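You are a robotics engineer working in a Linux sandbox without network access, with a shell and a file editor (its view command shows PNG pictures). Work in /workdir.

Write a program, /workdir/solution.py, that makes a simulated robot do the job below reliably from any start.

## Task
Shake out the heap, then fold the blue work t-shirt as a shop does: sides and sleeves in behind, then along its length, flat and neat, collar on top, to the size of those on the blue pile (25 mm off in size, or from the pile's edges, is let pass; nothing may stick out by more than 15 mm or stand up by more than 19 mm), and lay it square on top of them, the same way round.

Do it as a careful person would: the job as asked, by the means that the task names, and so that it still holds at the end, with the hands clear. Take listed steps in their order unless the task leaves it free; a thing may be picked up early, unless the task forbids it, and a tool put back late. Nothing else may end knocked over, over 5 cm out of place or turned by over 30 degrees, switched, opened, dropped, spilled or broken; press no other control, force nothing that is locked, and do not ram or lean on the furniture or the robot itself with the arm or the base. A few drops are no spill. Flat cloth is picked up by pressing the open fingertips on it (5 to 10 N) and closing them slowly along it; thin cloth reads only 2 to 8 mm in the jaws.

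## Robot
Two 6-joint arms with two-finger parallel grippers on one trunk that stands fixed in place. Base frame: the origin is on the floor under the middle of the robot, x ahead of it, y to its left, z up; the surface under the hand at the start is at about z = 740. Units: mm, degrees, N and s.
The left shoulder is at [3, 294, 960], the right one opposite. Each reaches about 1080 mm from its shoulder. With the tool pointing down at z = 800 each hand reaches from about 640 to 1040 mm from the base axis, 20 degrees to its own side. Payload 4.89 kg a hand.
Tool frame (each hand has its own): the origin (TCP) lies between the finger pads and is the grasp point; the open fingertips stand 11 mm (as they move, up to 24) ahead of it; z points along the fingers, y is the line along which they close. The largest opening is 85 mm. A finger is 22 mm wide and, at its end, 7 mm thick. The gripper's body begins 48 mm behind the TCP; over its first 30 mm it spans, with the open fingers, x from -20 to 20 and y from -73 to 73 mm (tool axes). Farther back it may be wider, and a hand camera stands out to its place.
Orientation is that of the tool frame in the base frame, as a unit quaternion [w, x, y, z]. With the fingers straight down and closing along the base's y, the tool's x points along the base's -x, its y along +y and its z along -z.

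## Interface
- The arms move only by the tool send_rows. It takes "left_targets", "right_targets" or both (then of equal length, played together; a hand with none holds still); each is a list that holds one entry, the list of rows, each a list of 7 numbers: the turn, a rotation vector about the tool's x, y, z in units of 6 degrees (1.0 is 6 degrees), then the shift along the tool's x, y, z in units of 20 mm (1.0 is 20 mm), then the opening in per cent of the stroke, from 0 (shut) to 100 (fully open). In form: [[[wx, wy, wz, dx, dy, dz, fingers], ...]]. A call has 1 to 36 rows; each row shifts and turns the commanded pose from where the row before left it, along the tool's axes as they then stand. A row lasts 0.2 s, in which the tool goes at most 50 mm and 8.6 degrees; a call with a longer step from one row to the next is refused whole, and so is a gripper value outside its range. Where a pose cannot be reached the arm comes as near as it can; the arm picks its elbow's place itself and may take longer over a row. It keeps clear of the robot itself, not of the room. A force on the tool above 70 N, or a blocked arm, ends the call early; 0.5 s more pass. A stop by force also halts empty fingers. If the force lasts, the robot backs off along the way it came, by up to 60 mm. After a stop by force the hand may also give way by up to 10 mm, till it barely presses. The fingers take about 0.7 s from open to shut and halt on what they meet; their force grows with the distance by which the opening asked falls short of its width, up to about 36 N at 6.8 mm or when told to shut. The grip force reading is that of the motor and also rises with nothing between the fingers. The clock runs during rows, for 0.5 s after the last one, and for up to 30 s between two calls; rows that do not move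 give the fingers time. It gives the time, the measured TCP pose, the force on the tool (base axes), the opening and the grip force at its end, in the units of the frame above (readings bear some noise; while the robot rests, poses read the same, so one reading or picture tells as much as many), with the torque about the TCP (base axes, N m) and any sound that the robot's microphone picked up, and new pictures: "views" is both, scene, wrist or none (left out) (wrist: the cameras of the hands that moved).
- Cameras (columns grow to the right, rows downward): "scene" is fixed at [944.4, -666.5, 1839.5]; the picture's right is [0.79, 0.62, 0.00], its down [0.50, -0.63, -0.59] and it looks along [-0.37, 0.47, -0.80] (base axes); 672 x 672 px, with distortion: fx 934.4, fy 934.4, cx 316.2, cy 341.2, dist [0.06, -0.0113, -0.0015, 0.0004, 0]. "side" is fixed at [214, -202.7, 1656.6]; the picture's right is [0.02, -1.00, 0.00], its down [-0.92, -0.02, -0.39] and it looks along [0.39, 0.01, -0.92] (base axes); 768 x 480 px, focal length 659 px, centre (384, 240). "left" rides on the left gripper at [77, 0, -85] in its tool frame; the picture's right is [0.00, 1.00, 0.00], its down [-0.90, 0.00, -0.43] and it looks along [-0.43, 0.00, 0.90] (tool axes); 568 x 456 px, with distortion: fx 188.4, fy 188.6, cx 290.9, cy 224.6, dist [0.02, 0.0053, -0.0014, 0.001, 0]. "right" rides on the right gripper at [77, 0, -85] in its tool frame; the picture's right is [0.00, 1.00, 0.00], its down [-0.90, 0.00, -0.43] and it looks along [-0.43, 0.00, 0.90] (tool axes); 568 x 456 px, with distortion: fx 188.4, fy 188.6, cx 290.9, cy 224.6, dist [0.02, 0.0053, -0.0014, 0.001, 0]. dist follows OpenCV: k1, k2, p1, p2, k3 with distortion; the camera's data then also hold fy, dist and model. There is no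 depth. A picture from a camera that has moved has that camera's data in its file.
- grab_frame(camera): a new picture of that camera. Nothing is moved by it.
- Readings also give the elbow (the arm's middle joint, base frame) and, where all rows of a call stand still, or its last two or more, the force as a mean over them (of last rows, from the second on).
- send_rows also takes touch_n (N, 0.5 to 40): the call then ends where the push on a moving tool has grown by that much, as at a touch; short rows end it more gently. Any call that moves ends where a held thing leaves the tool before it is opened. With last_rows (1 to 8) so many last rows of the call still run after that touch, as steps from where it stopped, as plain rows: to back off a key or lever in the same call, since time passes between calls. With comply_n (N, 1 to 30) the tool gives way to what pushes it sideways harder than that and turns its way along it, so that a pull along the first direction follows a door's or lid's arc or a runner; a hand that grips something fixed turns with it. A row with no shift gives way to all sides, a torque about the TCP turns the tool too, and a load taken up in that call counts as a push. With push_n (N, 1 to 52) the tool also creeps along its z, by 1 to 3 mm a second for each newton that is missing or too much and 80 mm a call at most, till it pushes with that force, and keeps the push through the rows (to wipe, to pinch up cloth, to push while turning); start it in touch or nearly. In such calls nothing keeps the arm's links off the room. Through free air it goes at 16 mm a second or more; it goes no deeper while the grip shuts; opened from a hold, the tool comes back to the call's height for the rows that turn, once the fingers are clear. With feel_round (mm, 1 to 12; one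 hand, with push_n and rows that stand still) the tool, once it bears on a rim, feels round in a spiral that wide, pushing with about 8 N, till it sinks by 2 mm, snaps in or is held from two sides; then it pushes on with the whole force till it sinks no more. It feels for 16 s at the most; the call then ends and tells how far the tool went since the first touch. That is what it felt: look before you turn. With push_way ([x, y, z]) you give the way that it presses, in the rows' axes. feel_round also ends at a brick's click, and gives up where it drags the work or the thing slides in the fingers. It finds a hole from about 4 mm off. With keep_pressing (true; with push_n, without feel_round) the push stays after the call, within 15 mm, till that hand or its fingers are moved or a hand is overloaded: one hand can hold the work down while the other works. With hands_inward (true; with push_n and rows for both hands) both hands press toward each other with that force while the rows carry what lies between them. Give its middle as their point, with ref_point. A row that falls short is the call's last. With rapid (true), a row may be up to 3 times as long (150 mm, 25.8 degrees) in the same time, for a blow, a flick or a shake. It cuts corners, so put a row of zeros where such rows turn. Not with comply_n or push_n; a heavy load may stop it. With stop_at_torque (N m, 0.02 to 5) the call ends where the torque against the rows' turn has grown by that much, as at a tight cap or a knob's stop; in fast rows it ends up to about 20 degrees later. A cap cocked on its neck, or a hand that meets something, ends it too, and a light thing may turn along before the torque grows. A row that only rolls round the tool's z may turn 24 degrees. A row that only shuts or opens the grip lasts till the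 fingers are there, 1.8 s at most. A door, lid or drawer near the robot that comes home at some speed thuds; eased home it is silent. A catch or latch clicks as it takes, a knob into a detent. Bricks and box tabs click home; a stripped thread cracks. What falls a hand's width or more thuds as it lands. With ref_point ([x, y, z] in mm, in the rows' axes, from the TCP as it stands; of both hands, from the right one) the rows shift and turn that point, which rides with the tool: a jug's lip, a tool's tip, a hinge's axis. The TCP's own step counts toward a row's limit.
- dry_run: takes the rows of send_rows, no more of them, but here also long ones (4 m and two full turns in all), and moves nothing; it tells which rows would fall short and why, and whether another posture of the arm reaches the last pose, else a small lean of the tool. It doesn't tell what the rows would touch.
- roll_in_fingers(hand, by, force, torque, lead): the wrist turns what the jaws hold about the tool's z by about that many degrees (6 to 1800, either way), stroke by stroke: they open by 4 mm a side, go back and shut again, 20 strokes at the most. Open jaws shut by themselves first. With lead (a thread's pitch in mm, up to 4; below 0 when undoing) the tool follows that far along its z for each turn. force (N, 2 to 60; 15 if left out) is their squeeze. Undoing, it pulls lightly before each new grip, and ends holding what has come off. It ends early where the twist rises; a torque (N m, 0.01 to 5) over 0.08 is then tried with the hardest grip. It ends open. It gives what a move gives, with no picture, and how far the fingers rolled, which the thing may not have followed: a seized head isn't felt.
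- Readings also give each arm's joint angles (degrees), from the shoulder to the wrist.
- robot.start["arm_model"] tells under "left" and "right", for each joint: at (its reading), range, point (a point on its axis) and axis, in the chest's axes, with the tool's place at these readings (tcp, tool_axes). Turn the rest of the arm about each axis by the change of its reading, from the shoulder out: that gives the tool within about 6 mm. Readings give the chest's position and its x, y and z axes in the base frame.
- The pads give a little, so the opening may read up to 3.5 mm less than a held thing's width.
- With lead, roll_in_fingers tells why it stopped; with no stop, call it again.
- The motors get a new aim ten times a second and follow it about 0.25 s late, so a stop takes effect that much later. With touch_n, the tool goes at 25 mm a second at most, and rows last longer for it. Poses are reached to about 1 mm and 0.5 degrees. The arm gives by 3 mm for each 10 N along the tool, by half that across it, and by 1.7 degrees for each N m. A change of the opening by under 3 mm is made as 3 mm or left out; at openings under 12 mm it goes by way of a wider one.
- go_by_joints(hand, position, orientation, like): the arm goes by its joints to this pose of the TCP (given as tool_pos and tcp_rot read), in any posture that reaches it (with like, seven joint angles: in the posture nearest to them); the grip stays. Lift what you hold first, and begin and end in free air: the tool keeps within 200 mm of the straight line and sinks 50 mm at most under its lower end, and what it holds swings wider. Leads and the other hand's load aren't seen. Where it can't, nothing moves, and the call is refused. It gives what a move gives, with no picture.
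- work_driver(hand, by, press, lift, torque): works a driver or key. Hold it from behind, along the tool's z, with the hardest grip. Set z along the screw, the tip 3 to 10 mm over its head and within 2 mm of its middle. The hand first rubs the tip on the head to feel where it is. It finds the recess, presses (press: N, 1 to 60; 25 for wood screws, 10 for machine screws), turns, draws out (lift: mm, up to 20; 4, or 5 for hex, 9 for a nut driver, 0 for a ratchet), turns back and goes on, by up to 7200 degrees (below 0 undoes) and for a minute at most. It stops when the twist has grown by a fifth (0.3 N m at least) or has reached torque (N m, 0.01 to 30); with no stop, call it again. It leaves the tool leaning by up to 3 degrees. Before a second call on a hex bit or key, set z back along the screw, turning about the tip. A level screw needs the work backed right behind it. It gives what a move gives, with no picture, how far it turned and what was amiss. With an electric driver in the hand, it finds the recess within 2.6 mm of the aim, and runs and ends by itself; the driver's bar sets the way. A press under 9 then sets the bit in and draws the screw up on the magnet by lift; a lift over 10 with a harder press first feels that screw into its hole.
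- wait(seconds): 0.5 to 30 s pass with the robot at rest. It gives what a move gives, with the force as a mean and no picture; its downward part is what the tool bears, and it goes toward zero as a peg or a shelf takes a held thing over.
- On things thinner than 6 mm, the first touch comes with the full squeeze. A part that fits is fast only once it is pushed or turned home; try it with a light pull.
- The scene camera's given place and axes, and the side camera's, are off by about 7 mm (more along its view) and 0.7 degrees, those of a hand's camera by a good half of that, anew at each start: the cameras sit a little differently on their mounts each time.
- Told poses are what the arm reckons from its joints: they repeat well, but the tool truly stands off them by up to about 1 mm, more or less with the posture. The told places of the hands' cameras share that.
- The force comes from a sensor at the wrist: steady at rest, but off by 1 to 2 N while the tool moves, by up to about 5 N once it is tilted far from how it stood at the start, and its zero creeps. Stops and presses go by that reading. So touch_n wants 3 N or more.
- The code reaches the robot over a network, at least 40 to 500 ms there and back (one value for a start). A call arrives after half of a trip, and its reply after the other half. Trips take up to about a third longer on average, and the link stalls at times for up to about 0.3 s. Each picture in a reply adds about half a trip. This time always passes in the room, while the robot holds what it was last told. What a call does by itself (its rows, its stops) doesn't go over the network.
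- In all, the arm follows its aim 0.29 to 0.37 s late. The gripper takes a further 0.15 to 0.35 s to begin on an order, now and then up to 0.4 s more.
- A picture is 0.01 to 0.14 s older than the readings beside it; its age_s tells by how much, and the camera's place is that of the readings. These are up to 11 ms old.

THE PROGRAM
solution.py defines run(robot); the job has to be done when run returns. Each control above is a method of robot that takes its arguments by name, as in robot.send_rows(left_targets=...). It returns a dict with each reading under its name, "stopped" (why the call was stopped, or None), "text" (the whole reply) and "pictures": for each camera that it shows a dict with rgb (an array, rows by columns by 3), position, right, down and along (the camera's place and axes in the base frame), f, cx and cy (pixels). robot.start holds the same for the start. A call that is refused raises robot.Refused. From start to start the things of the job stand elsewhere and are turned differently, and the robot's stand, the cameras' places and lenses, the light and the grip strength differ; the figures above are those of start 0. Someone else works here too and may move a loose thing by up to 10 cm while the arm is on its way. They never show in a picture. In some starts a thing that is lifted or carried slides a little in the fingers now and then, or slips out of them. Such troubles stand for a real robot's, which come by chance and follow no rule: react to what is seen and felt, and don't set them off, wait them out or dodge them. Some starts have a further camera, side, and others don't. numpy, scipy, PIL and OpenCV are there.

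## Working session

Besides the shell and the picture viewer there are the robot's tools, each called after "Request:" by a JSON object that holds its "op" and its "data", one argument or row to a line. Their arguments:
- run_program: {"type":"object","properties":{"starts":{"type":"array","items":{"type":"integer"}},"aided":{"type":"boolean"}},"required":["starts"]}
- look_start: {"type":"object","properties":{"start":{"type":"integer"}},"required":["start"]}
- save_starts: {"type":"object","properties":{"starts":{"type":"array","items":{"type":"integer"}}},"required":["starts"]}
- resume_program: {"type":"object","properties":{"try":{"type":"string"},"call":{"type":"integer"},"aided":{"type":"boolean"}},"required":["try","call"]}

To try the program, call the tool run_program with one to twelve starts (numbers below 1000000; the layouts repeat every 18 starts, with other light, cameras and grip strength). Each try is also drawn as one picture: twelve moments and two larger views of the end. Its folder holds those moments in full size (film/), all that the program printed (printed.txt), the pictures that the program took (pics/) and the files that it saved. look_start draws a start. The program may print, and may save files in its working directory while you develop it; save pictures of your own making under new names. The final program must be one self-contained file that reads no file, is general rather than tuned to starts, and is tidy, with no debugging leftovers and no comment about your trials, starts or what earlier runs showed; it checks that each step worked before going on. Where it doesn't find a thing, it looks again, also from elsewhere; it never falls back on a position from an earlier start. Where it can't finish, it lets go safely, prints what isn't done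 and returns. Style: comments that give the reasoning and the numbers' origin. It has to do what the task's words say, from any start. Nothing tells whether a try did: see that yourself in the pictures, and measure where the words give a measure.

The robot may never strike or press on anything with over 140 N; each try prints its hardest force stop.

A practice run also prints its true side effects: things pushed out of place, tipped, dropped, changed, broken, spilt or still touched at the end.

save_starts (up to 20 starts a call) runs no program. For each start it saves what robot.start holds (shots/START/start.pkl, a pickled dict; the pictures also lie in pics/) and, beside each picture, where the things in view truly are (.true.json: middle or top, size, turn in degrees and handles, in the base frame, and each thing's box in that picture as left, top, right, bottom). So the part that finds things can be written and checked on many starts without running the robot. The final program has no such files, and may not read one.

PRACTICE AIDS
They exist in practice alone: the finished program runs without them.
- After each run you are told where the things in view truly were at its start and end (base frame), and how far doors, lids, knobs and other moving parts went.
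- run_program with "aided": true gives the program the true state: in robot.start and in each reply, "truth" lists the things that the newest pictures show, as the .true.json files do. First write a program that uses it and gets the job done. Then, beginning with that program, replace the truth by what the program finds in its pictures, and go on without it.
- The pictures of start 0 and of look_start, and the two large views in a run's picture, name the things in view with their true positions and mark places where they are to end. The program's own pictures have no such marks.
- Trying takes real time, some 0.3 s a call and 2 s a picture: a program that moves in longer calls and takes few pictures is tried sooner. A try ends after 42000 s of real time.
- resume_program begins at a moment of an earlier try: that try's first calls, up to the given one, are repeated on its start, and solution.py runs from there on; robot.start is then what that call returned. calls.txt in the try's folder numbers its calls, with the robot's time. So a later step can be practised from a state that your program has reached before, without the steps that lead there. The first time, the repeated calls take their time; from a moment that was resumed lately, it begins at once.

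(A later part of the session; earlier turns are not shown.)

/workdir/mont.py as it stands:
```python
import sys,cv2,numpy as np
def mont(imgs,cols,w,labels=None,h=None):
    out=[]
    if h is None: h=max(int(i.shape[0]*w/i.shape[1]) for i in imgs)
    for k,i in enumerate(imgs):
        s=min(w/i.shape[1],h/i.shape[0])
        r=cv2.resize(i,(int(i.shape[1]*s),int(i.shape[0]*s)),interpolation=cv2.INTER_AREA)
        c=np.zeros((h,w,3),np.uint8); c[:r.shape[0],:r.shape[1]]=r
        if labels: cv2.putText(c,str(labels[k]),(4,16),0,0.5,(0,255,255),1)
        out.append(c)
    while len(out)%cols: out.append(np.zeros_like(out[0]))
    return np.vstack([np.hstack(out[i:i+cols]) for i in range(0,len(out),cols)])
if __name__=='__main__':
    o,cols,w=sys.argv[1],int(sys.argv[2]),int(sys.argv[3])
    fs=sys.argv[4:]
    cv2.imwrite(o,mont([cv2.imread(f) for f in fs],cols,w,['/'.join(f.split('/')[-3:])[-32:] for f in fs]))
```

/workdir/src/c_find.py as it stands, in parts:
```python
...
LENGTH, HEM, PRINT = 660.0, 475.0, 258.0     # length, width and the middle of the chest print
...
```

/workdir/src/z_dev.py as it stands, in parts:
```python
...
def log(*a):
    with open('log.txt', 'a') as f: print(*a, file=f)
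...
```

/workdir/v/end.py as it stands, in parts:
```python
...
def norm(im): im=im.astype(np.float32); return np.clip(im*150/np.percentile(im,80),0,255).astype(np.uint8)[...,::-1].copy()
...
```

```bash
cd /workdir && ls runs/039_start94 | head -50 | tr '\n' ' '; python v/len.py 039 2>&1 | cut -c1-200; python v/prof.py 039; python v/end.py 039 >/dev/null
```

```text
calls.txt film.png log.txt look01_over.png look02_loose.png look03_loose.png look04_over.png look05_over.png look06_over.png look08_over.png look09_loose.png look10_loose.png look11_loose.png look12_over.png look13_loose.png look14_loose.png look15_loose.png look16_over.png look17_loose.png look18_loose.png look19_loose.png look20_over.png look21_loose.png look22_loose.png look23_loose.png look24_loose.png look25_over.png look26_loose.png look27_loose.png look28_loose.png look29_loose.png look30_over.png look31_loose.png look32_loose.png look33_loose.png look34_over.png look35_loose.png look36_loose.png look37_over.png look38_over.png look39_loose.png look40_loose.png look41_loose.png look42_loose.png printed.txt solution.py state01_hover.pkl state01_over.pkl state02_hover.pkl state02_loose.pkl 100 pile est [-13.  -5.] 0.5 fold -182.0 -1.0 sh 162.0 15.0 W 247.0 277.0 neck [181.  20.] top 37.0 | strip ('90.3', '258') top 25.0 neck from pinch 370 11 w ['8.5', '6.8'] 1
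105 pile est [-16. -12.] -0.2 fold -182.0 -10.0 sh 149.0 -6.0 W 252.0 322.0 neck [185.  22.] top 39.0 | strip ('89.9', '263') top 49.0 neck from pinch 370 17 w ['6.0', '8.0'] 1
107 pile est [-11.  -3.] -0.8 fold -177.0 2.0 sh 165.0 8.0 W 259.0 287.0 neck [194.  28.] top 42.0 | strip ('89.2', '262') top 40.0 neck from pinch 372 28 w ['6.5', '7.1'] 1
73 pile est [-13.  -5.] 0.4 fold -181.0 -6.0 sh 156.0 16.0 W 260.0 290.0 neck [173.  30.] top 40.0 | strip ('90.3', '257') top 26.0 neck from pinch 366 12 w ['7.2', '7.2'] 1
83 pile est [-15.   2.] 0.1 fold -179.0 4.0 sh 162.0 8.0 W 247.0 297.0 neck [180.  34.] top 41.0 | strip ('89.5', '258') top 24.0 neck from pinch 364 24 w ['6.2', '6.6'] 1
84 pile est [-15.  -3.] -0.9 fold -179.0 0.0 sh 149.0 -12.0 W 256.0 291.0 neck [171. -10.] top 38.0 | strip ('89.2', '256') top 28.0 neck from pinch 361 2 w ['6.5', '6.8'] 1
92 pile est [-10.  -8.] 0.2 fold -177.0 -4.0 sh 167.0 11.0 W 263.0 288.0 neck [191.  -2.] top 33.0 | strip ('89.7', '259') top 26.0 neck from pinch 365 3 w ['7.6', '7.6'] 1
93 pile est [-9. -4.] -0.0 fold -172.0 4.0 sh 155.0 23.0 W 252.0 279.0 neck [182.  26.] top 38.0 | strip ('90.9', '255') top 34.0 neck from pinch 112 130 w ['7.2', '6.8'] 23
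94 pile est [-6. -4.] -0.6 fold -175.0 8.0 sh 178.0 10.0 W 251.0 252.0 neck [225.  47.] top 45.0 | strip ('89.0', '250') top 30.0 neck from pinch -17 157 w ['6.9', '6.9'] 29
96 pile est [-24. -13.] -1.0 fold -189.0 -6.0 sh 146.0 -1.0 W 265.0 284.0 neck [168.  -2.] top 38.0 | strip ('89.6', '246') top 31.0 neck from pinch 367 5 w ['6.7', '8.9'] 1
97 pile est [-52. -21.] 18.3 fold -206.0 -66.0 sh 115.0 46.0 W 240.0 264.0 neck [133.  66.] top 45.0 | strip ('89.3', '251') top 34.0 neck from pinch 372 12 w ['7.5', '6.4'] 1
99 pile est [-9.  1.] -0.9 fold -177.0 13.0 sh 164.0 16.0 W 263.0 274.0 neck [187.  24.] top 36.0 | strip ('89.5', '270') top 33.0 neck from pinch 1 156 w ['7.2', '6.5'] 23
039_start73  strip W [263 263 259 254 256 254 250 260] pr+8 | L [145 148 143 137 130 123] R [130 139 140 137 136 136] max 289
039_start83  strip W [256 261 256 254 254 257 258 259] pr+5 | L [154 155 150 146 139 134] R [134 136 132 125 123 124] max 292
039_start84  strip W [244 252 249 253 256 257 253 255] pr-12 | L [131 137 136 133 133 133] R [142 151 148 141 136 130] max 289
039_start92  strip W [253 258 256 260 260 255 249 246] pr-13 | L [138 151 136 127 121 121] R [149 150 145 143 143 143] max 302
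039_start93  strip W [245 249 249 251 255 257 257 264] pr+2 | L [154 158 154 145 138 132] R [132 141 138 132 132 134] max 300
039_start94  strip W [253 264 266 256 246 243 227 218] pr+12 | L [148 148 149 144 139 134] R [133 140 134 129 127 129] max 290
039_start96  strip W [233 239 242 244 246 244 242 254] pr-4 | L [133 143 143 135 129 127] R [149 157 161 155 148 148] max 305
039_start97  strip W [240 246 249 250 249 245 250 252] pr-1 | L [142 146 143 138 134 129] R [134 143 137 131 130 132] max 290
039_start99  strip W [263 271 270 269 269 265 261 256] pr+0 | L [159 162 157 152 147 148] R [125 132 128 125 123 125] max 295
039_start100 strip W [255 258 258 258 256 255 250 257] pr+7 | L [153 155 147 137 130 126] R [133 140 142 140 140 135] max 298
039_start105 strip W [265 268 265 261 260 257 257 256] pr+13 | L [146 146 143 132 126 120] R [156 169 164 153 148 145] max 316
039_start107 strip W [274 275 271 261 260 255 253   0] pr+18 | L [157 161 158 151 147 144] R [136 139 138 132 127 127] max 301
strip L,R of print [[128.0, 127.0, 124.0, 121.0, 122.0, 123.0, 126.0, 128.0], [128.0, 130.0, 135.0, 134.0, 134.0, 132.0, 129.0, 130.0]]
packet [[148.0, 150.0, 146.0, 138.0, 134.0, 131.0], [134.0, 141.0, 140.0, 135.0, 134.0, 134.0]]
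```

View /workdir/v/e.png

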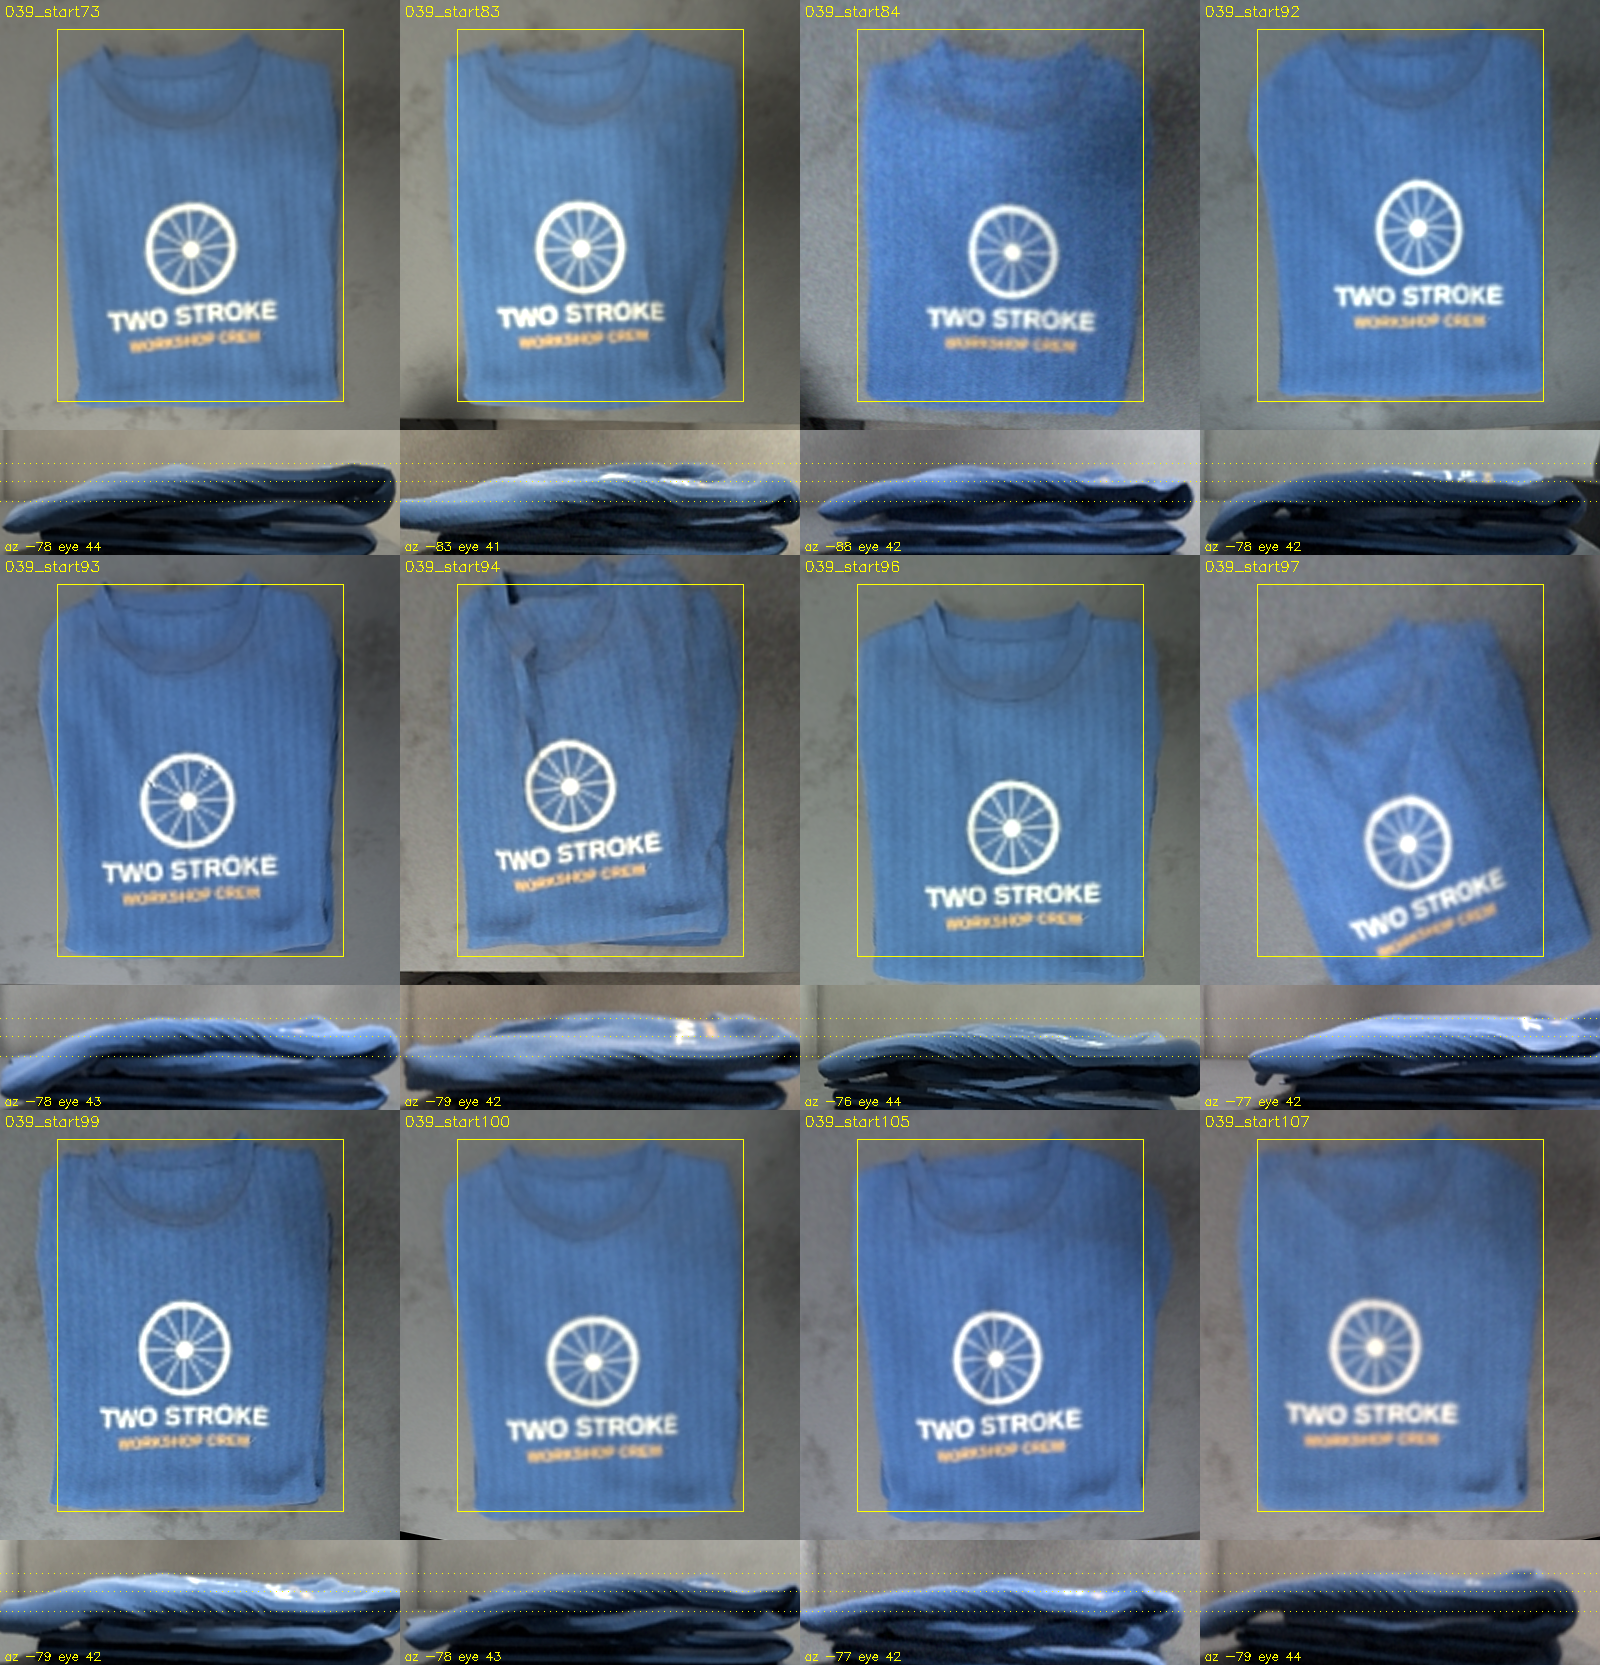

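View /workdir/v/p.png

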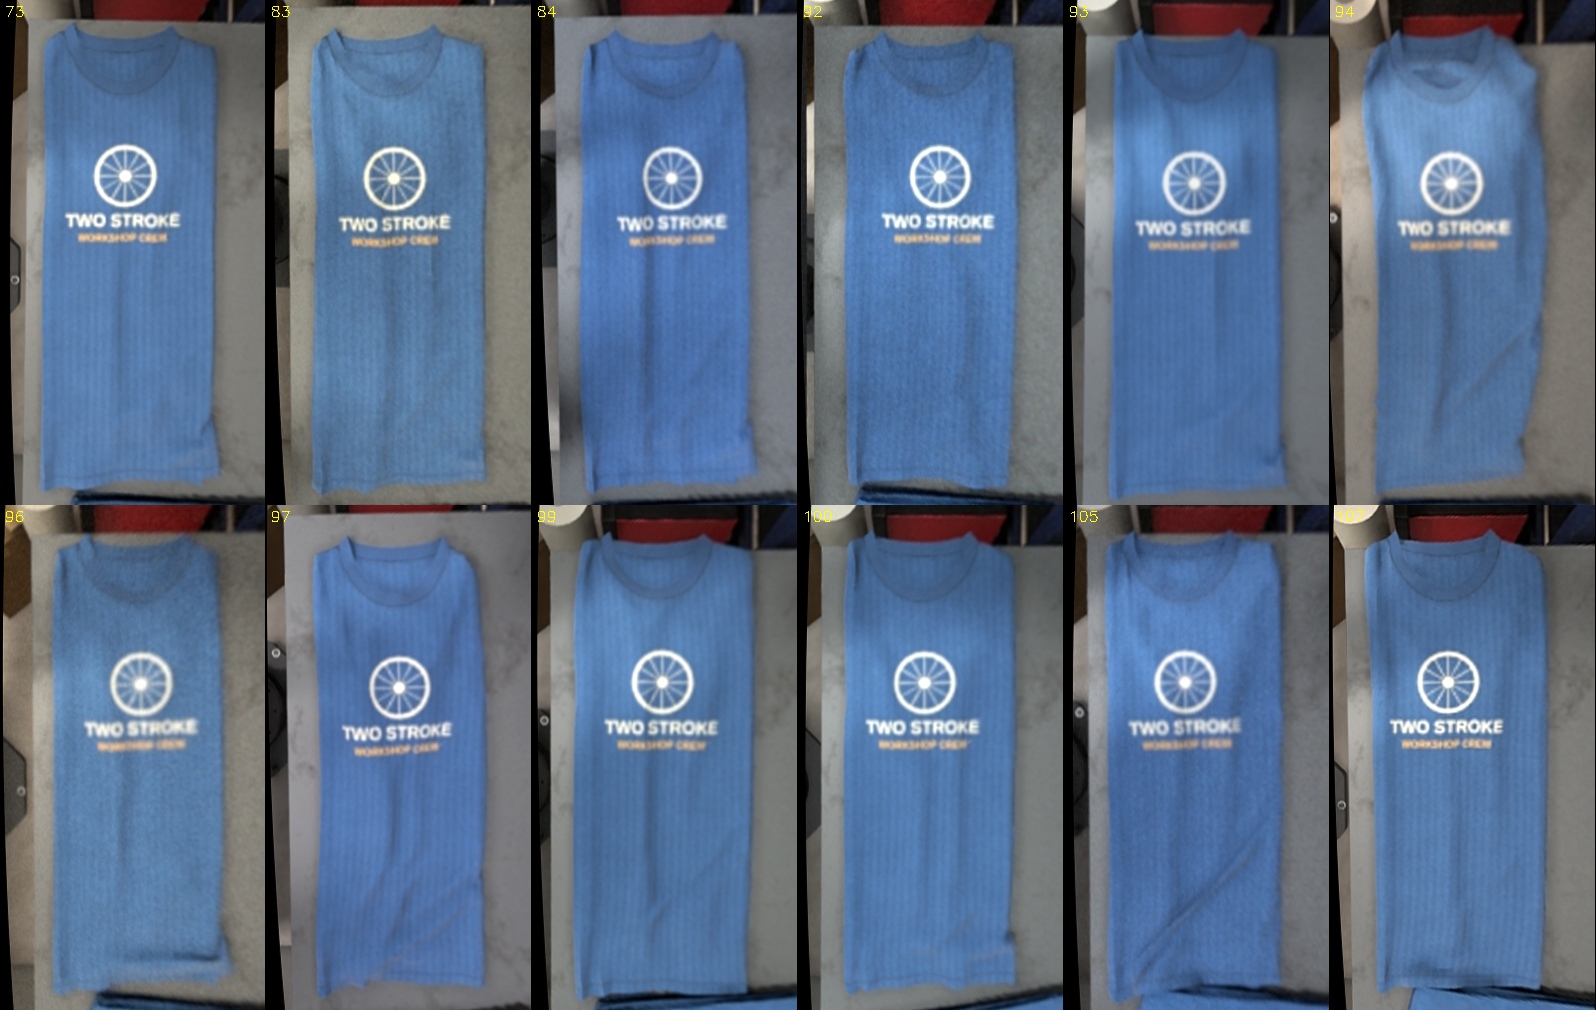

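```bash
cd /workdir && python mont.py v/m.png 8 240 $(ls runs/039_start99/look*.png | tail -n +7) && cat > v/rec.py <<'E'
# which own corner each pinch took, and the span after stretching
import sys,re,numpy as np
V=np.array
num=lambda t: V([float(x) for x in re.findall(r'-?\d+\.?\d*',t)])
for d in sys.argv[1:]:
    T=None; out=[]
    L=open(d+'/log.txt').read().split('\n')
    for i,l in enumerate(L):
        m=re.search(r'truth (\[\[.*\]\]) neck (\[[^\]]*\]) open (\S+)',l)
        if m: T=np.vstack([num(m[1]).reshape(4,3),num(m[2])]); op=m[3]
        if l.startswith('====='): out.append('\n  '+l.split()[1] if l.split()[1]!='shake_and_lay' else '')
        if l.startswith('PINCH'):
            for h,p in re.findall(r"'(\w+)': \(array\(\[([^\]]*)\]",l):
                dd=np.linalg.norm(T[:,:2]-num(p),axis=1)+np.maximum(T[:,2]-60,0); k=dd.argmin(); out.append(f"{h[0].upper()}={'ha hb Sa Sb neck'.split()[k]}({dd[k]:.0f})")
        if "row's line" in l: out.append(f"span{np.linalg.norm(num(L[i+1].split('err')[0])-num(L[i+2].split('err')[0])):.0f}")
        if l.startswith('LOOSE'): out.append(f"[{l.split()[1]} A{float(l.split()[2])/1000:.0f}{' HEM' if 'array' in l else ''}]")
    print(d,' '.join(out))
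E
python v/rec.py runs/039_start99 runs/039_start93 runs/039_start94 runs/039_start105 runs/039_start96 runs/039_start100
```

```text
runs/039_start99 
  spread L=Sa(20) [2 A92] R=Sb(26)  span678 [3 A215 HEM] 
  lay_flat L=hb(21) R=ha(27) span435 
  fold_sides L=neck(121) R=ha(104) 
  fold_length L=Sa(226) R=Sb(238) 
  flaws 
  take_off R=Sa(237) 
  put_down 
  spread L=neck(65) [9 A83] R=ha(7)  span717 [10 A114] R=Sb(9)  span537 [11 A84] 
  spread L=ha(84) [13 A83] R=Sa(16)  span708 [14 A133] 
  spread L=neck(65) [16 A86] R=hb(29)  span685 [17 A124] R=ha(67)  span609 [18 A177] R=hb(26)  span709 [19 A107] 
  spread L=ha(33) [21 A98] R=neck(36)  span734 [22 A101] R=Sb(26)  span531 [23 A202] 
  spread L=neck(138) [25 A80] R=ha(15)  span676 [26 A120] 
  spread L=Sb(21) [28 A101] R=hb(33)  span708 [29 A184] 
  spread L=Sa(24) [31 A132] R=ha(76)  span722 [32 A157] R=Sb(26)  span690 [33 A188 HEM] 
  lay_flat L=hb(24) R=ha(26) span450 
  fold_sides L=neck(119) R=ha(98)
runs/039_start93 
  spread L=Sa(20) [2 A110] R=Sb(55)  span700 [3 A199 HEM] 
  lay_flat L=hb(16) R=ha(21) span448 
  fold_sides L=neck(114) R=ha(112) 
  fold_length L=Sa(214) R=Sb(228) 
  flaws 
  take_off R=Sa(232) 
  put_down 
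  spread L=Sa(36) [9 A75] R=ha(23)  span736 [10 A106] R=hb(4)  span536 [11 A217] 
  spread L=ha(23) [13 A94] R=Sa(79)  span749 [14 A131] R=Sb(53)  span554 [15 A246] 
  spread L=Sa(127) [17 A79] R=ha(21)  span696 [18 A136] R=Sb(22)  span561 [19 A210] 
  put_down 
  spread L=ha(102) [21 A106] R=Sa(22)  span730 [22 A180 HEM] 
  lay_flat L=Sb(22) R=neck(24) span420 
  spread L=ha(48) [25 A112] R=Sa(41)  span731 [26 A135] 
  spread L=Sb(73) [28 A123] R=hb(11)  span739 [29 A113] R=Sa(9)  span572 [30 A205 HEM] 
  lay_flat L=ha(33) R=hb(15) span424 
  spread L=ha(3) [33 A90] R=Sa(25)  span738 [34 A133] R=neck(69)  span599 [35 A95]
runs/039_start94 
  spread L=Sa(15) [2 A91] R=Sb(38)  span674 [3 A202 HEM] 
  lay_flat L=hb(26) R=ha(23) span425 
  fold_sides L=neck(129) R=ha(103) 
  fold_length L=hb(227) R=hb(243) 
  flaws 
  take_off R=hb(195) 
  put_down 
  spread L=Sa(23) [9 A94] R=ha(40)  span736 [10 A123] R=Sb(18)  span537 [11 A196] 
  put_down 
  spread L=ha(80) [13 A96] R=neck(26)  span696 [14 A117] R=Sa(22)  span674 [15 A175] 
  spread L=Sb(95) [17 A116] R=hb(16)  span737 [18 A124] R=Sa(34)  span562 [19 A94] 
  spread L=hb(50) [21 A131] R=Sb(31)  span723 [22 A133] R=neck(64)  span639 [23 A145] R=Sb(62)  span691 [24 A112] 
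  spread L=neck(65) [26 A86] R=ha(9)  span725 [27 A133] R=hb(22)  span678 [28 A159] R=ha(21)  span733 [29 A98] 
  spread L=hb(27) [31 A115] R=Sb(95)  span689 [32 A116] R=Sa(93)  span578 [33 A196] 
  put_down 
  spread L=Sb(30) [35 A110] R=Sa(13)  span694 [36 A202 HEM] 
  lay_flat L=ha(27) R=hb(17) span439 
  spread L=ha(20) [39 A108] R=Sa(13)  span752 [40 A114] R=neck(57)  span648 [41 A66] R=Sa(60)  span650 [42 A92]
runs/039_start105 
  spread L=hb(69) [2 A40] R=hb(22)  span469 [3 A107] 
  spread L=Sa(23) [5 A87] R=Sb(22)  span704 [6 A198 HEM] 
  lay_flat L=hb(13) R=ha(22) span458 
  fold_sides L=neck(118) R=ha(94) 
  fold_length L=Sa(245) R=Sb(236) 
  flaws
runs/039_start96 
  spread 
  spread L=Sa(27) [3 A102] R=Sb(41)  span693 [4 A187 HEM] 
  lay_flat L=hb(22) R=ha(21) span452 
  fold_sides L=Sb(123) R=ha(95) 
  fold_length L=Sa(225) R=Sb(232) 
  flaws
runs/039_start100 
  spread L=Sa(54) [2 A61] R=ha(18)  span613 [3 A199 HEM] 
  lay_flat L=hb(18) R=ha(23) span468 
  fold_sides L=neck(121) R=ha(112) 
  fold_length L=Sa(229) R=Sb(233) 
  flaws
```

View /workdir/v/m.png

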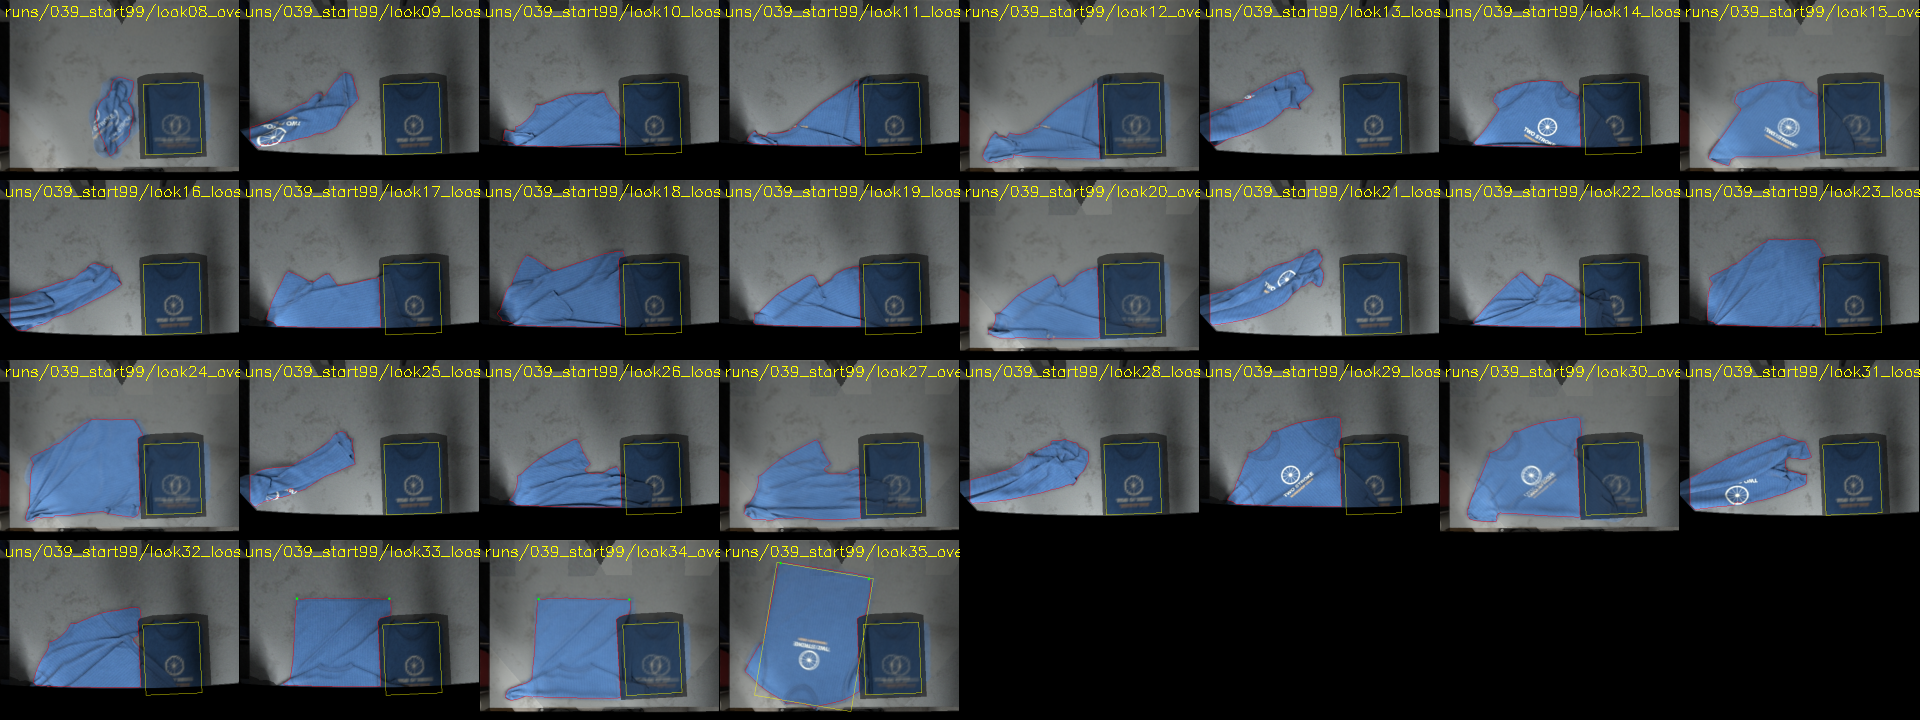

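```bash
cd /workdir && for s in 73 83 97 107; do python v/rec.py runs/039_start$s | grep spread; done; for s in 72 75 77 85 87 88; do python v/rec.py runs/038_start$s | grep spread; done; cd runs && python ../mont.py ../v/m.png 6 320 039_start{73,83,107}/look03*.png 038_start{72,75,88}/look03*.png 039_start93/look{10,11,14,15,18,19,22,26,29,30,32,34}*.png 039_start94/look{10,11,14,15,18,22,32,33,36,38,04,05}*.png
```

```text
  spread L=Sa(24) [2 A91] R=ha(51)  span695 [3 A170] R=Sb(15)  span688 [4 A211 HEM] 
  spread L=Sa(18) [2 A99] R=ha(42)  span675 [3 A173] R=Sb(15)  span673 [4 A192 HEM] 
  spread L=Sa(22) [4 A91] R=ha(22)  span754 [5 A179] R=Sb(20)  span704 [6 A195 HEM] 
  spread L=Sa(16) [2 A121] R=ha(18)  span739 [3 A161] R=Sb(13)  span705 [4 A202 HEM] 
  spread L=Sa(16) [2 A116] R=ha(21)  span768 [3 A149] R=Sb(20)  span694 [4 A180 HEM] 
  spread L=Sa(25) [2 A78] R=ha(19)  span754 [3 A182] R=Sb(22)  span705 [4 A201 HEM] 
  spread L=Sa(17) [2 A91] R=ha(68)  span660 [3 A162] R=Sb(11)  span669 [4 A208 HEM] 
  spread L=Sa(21) [2 A99] R=ha(27)  span738 [3 A179] R=Sb(22)  span716 [4 A201 HEM] 
  spread L=Sa(17) [2 A95] R=ha(19)  span742 [3 A174] R=Sb(17)  span702 [4 A200 HEM] 
  spread L=Sa(18) [2 A88] R=ha(21)  span765 [3 A180] R=Sb(20)  span721 [4 A205 HEM] 
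```

View /workdir/v/m.png

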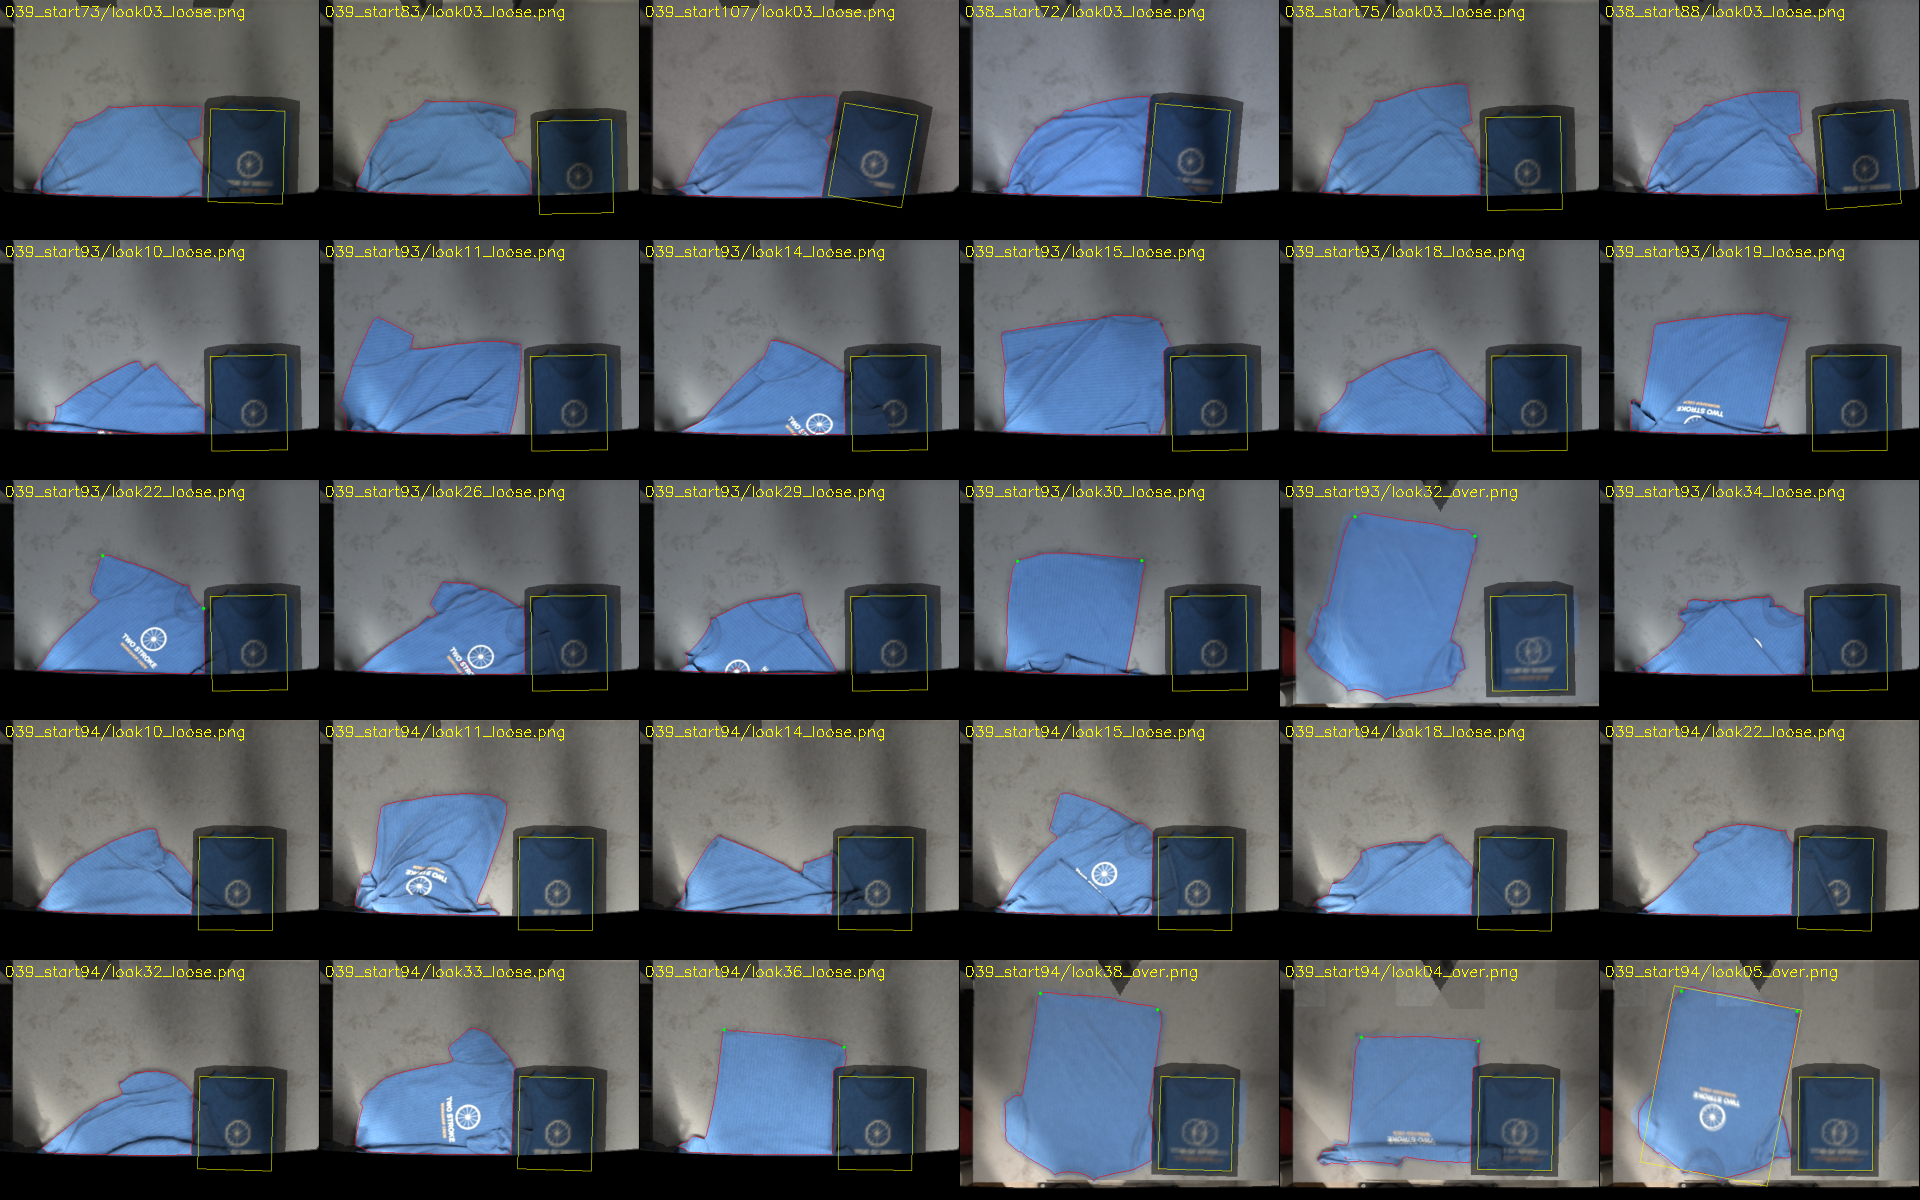

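```bash
cd /workdir && awk '/===== fold_sides/{p=1} /===== fold_length/{exit} p' runs/039_start94/log.txt | cut -c1-170 | grep -v "real " | head -34; python - <<'E'
import re,glob
for f in sorted(glob.glob('runs/03[3-9]_start*/log.txt')):
    t=open(f).read()
    if '===== fold_sides' not in t: continue
    out=[]
    for st in ('lay_flat','fold_sides'):
        u=t[t.index('===== '+st):]; u=u[u.index('PINCH'):]; w=re.findall(r' w ([\d.]+)',u); out.append(' '.join(w[4:8]))
    print(f[5:17],' | '.join(out),end=' || ')
E
```

```text
===== fold_sides 06:27:53
HOVER {'left': (array([  46.5, -458.7]), -11), 'right': (array([ 635.4, -573.5]), -11)}
  -- rows 15 {'room': 127, 'limits': 28, 'arms': 125} lean {'left': 7, 'right': 7} cpu 0.2
      left [  45.6 -458.2   83.8] err [-0.9  0.5  0.8] F [-0.1, 0.2, 0.1] w 44.4 0.1
      right [ 636.2 -614.4  164. ] err [ 0.8 -1.   1. ] F [-0.3, 0.3, -0.2] w 43.7 0.0
      truth [[623, -670, 6], [711, -229, 4], [239, -133, 7], [86, -647, 9]] neck [  25. -326.    2.] open 0.92 top 33.0
PINCH {'left': (array([  36.6, -454.7]), -11), 'right': (array([ 647.9, -569.8]), -11)}
  -- rows 6 {'room': 73, 'limits': 20, 'arms': 115} lean {'left': 0, 'right': 0} cpu 0.2
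      left [  37.1 -454.4    1.3] err [0.5 0.4 0.3] F [0.0, 0.2, 1.2] w 44.4 0.1
      right [ 649.  -569.7    2.2] err [1.1 0.1 1.2] F [-0.1, 0.2, 0.4] w 43.7 0.1
      truth [[623, -670, 6], [711, -229, 4], [239, -133, 7], [86, -647, 9]] neck [  25. -326.    2.] open 0.92 top 33.0
  -- send {'push_n': 8.0}
      left [  37.4 -454.5    2.4] err [0.8 0.2 1.4] F [0.0, 0.9, 13.9] w 5.3 7.9
      right [ 649.8 -570.3    2.5] err [ 2.  -0.5  1.5] F [0.5, -0.7, 9.4] w 3.9 4.1
      truth [[638, -656, 5], [714, -237, 2], [239, -133, 7], [88, -650, 10]] neck [  24. -342.    2.] open 0.9 top 33.0
  -- send {}
      left [  37.4 -454.3    2.6] err [0.8 0.4 1.6] F [0.6, -0.7, 5.6] w 3.9 21.0
      right [ 649.4 -570.     2.7] err [ 1.6 -0.2  1.7] F [0.5, 0.1, 4.9] w 3.7 3.2
      truth [[638, -656, 5], [714, -237, 2], [239, -134, 7], [88, -650, 10]] neck [  24. -342.    2.] open 0.9 top 33.0
  -- rows 57 {'room': 17, 'limits': 66, 'arms': 121} lean {'left': 12, 'right': 12} cpu 3.4
     NEAR left bike row 20 ball 6 17 [-385.8   -3.6 1348.6]
      left [ 84.  -22.7 525.9] err [-2.  -2.7 -0.1] F [-0.2, -0.9, -1.0] w 3.7 21.0
      right [  88.5 -653.7  526.6] err [2.5 1.2 0.6] F [0.2, 0.9, -1.0] w 3.2 2.1
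      truth [[75, -637, 421], [64, -568, 177], [123, -128, 64], [39, -107, 321]] neck [ 92.   7. 419.] open 0.18 top 542.0
  -- rows 32 {'room': 31, 'limits': 36, 'arms': 401} lean {'left': 24, 'right': 0} cpu 0.5
      left [ 54.  -19.5   7.7] err [-1.   0.5  1.7] F [0.9, -0.6, 2.0] w 3.7 21.5
      right [  53.4 -654.6    6.2] err [-1.6  0.3  0.2] F [0.1, 1.1, 1.0] w 3.2 2.4
      truth [[150, -640, 2], [157, -579, 2], [121, -126, 1], [232, -105, 16]] neck [158.  20.   2.] open 0.49 top 42.0
  -- rows 9 {'room': 69, 'limits': 35, 'arms': 383} lean {'left': 12, 'right': 0} cpu 0.1
      left [ 34.4 -19.2 116.9] err [ 0.4  0.3 -0.8] F [-0.1, -0.2, -0.6] w 44.9 0.0
      right [  33.2 -654.6  116.3] err [-0.2 -0.   0.1] F [-0.1, 0.3, -0.6] w 45.3 0.1
      truth [[152, -639, 2], [157, -578, 2], [120, -127, 1], [232, -106, 16]] neck [163.  24.   2.] open 0.49 top 40.0
  -- rows 13 {'room': 48, 'limits': 62, 'arms': 396} lean {'left': 10, 'right': 10} cpu 0.2
      left [ 218.  -248.7  527.1] err [-1.   1.3  1.1] F [-0.5, 0.2, -0.1] w 49.7 0.1
035_start54/ 3.7 3.7 3.7 3.7 | 4.1 3.7 4.1 3.7 || 035_start55/ 3.6 3.1 3.6 2.8 | 3.6 3.6 3.6 3.1 || 035_start56/ 4.0 3.2 4.0 2.4 | 4.0 3.6 3.6 3.6 || 035_start57/ 4.1 3.1 4.1 3.1 | 3.1 6.0 3.1 3.6 || 035_start58/ 4.9 3.0 4.9 3.0 | 3.4 6.1 3.4 3.4 || 035_start59/ 3.6 4.4 3.6 4.4 | 3.6 4.1 3.2 4.1 || 035_start60/ 4.8 4.4 4.8 2.8 | 4.8 6.4 4.4 3.6 || 035_start62/ 3.9 3.1 3.9 3.1 | 3.9 3.6 3.9 3.6 || 035_start63/ 3.6 3.6 3.6 3.2 | 3.6 3.6 3.6 3.6 || 035_start65/ 3.6 2.9 3.6 2.4 | 3.6 4.0 3.6 3.6 || 035_start68/ 3.1 3.1 3.1 3.1 | 4.0 3.6 4.0 3.6 || 035_start71/ 3.5 2.6 3.5 2.6 | 3.2 4.8 3.2 3.2 || 038_start61/ 4.0 2.5 4.0 2.5 | 3.7 7.1 3.7 2.5 || 038_start72/ 5.3 4.0 3.3 4.0 | 3.3 4.4 3.3 4.4 || 038_start73/ 3.0 4.2 3.0 2.3 | 3.4 4.2 3.4 4.2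 || 038_start74/ 4.1 3.6 4.1 3.2 | 3.6 4.4 3.6 4.1 || 038_start75/ 4.0 3.6 4.0 3.6 | 3.6 3.6 3.6 3.6 || 038_start77/ 4.8 4.8 4.5 4.5 | 3.6 6.9 3.6 3.6 || 038_start83/ 3.1 2.3 3.1 2.3 | 3.5 4.7 3.5 4.7 || 038_start84/ 4.5 2.8 4.0 2.8 | 4.0 3.5 3.5 3.5 || 038_start85/ 3.9 6.6 3.9 3.1 | 5.1 4.3 3.5 3.9 || 038_start86/ 4.4 2.8 4.4 2.8 | 3.6 5.2 3.2 3.6 || 038_start87/ 3.2 2.9 3.2 2.3 | 4.0 3.2 4.0 3.2 || 038_start88/ 4.0 2.8 4.0 2.8 | 5.6 4.4 3.6 4.0 || 039_start100 4.0 2.5 4.0 2.5 | 4.5 6.5 4.5 3.2 || 039_start105 3.6 2.4 3.6 2.4 | 3.2 3.6 3.2 3.6 || 039_start107 3.1 3.7 3.1 3.7 | 6.5 4.1 3.7 4.1 || 039_start73/ 3.0 2.7 3.0 2.7 | 4.2 6.5 3.4 3.4 || 039_start83/ 3.5 3.1 3.5 2.7 | 3.9 3.9 3.5 3.9 || 039_start84/ 3.5 4.5 3.2 2.8 | 4.8 5.5 3.2 2.8 || 039_start92/ 3.6 3.1 3.6 3.1 | 4.3 4.0 4.3 4.0 || 039_start93/ 4.0 3.2 4.0 3.2 | 3.6 3.6 3.6 3.6 || 039_start94/ 3.7 3.7 3.7 3.7 | 3.9 3.7 3.7 3.2 || 039_start96/ 5.5 3.6 3.6 3.6 | 4.1 6.5 4.1 3.1 || 039_start97/ 3.5 2.9 3.5 2.9 | 4.1 4.3 4.1 4.3 || 039_start99/ 4.0 3.5 3.5 3.5 | 3.2 4.8 3.2 4.5 || 
```

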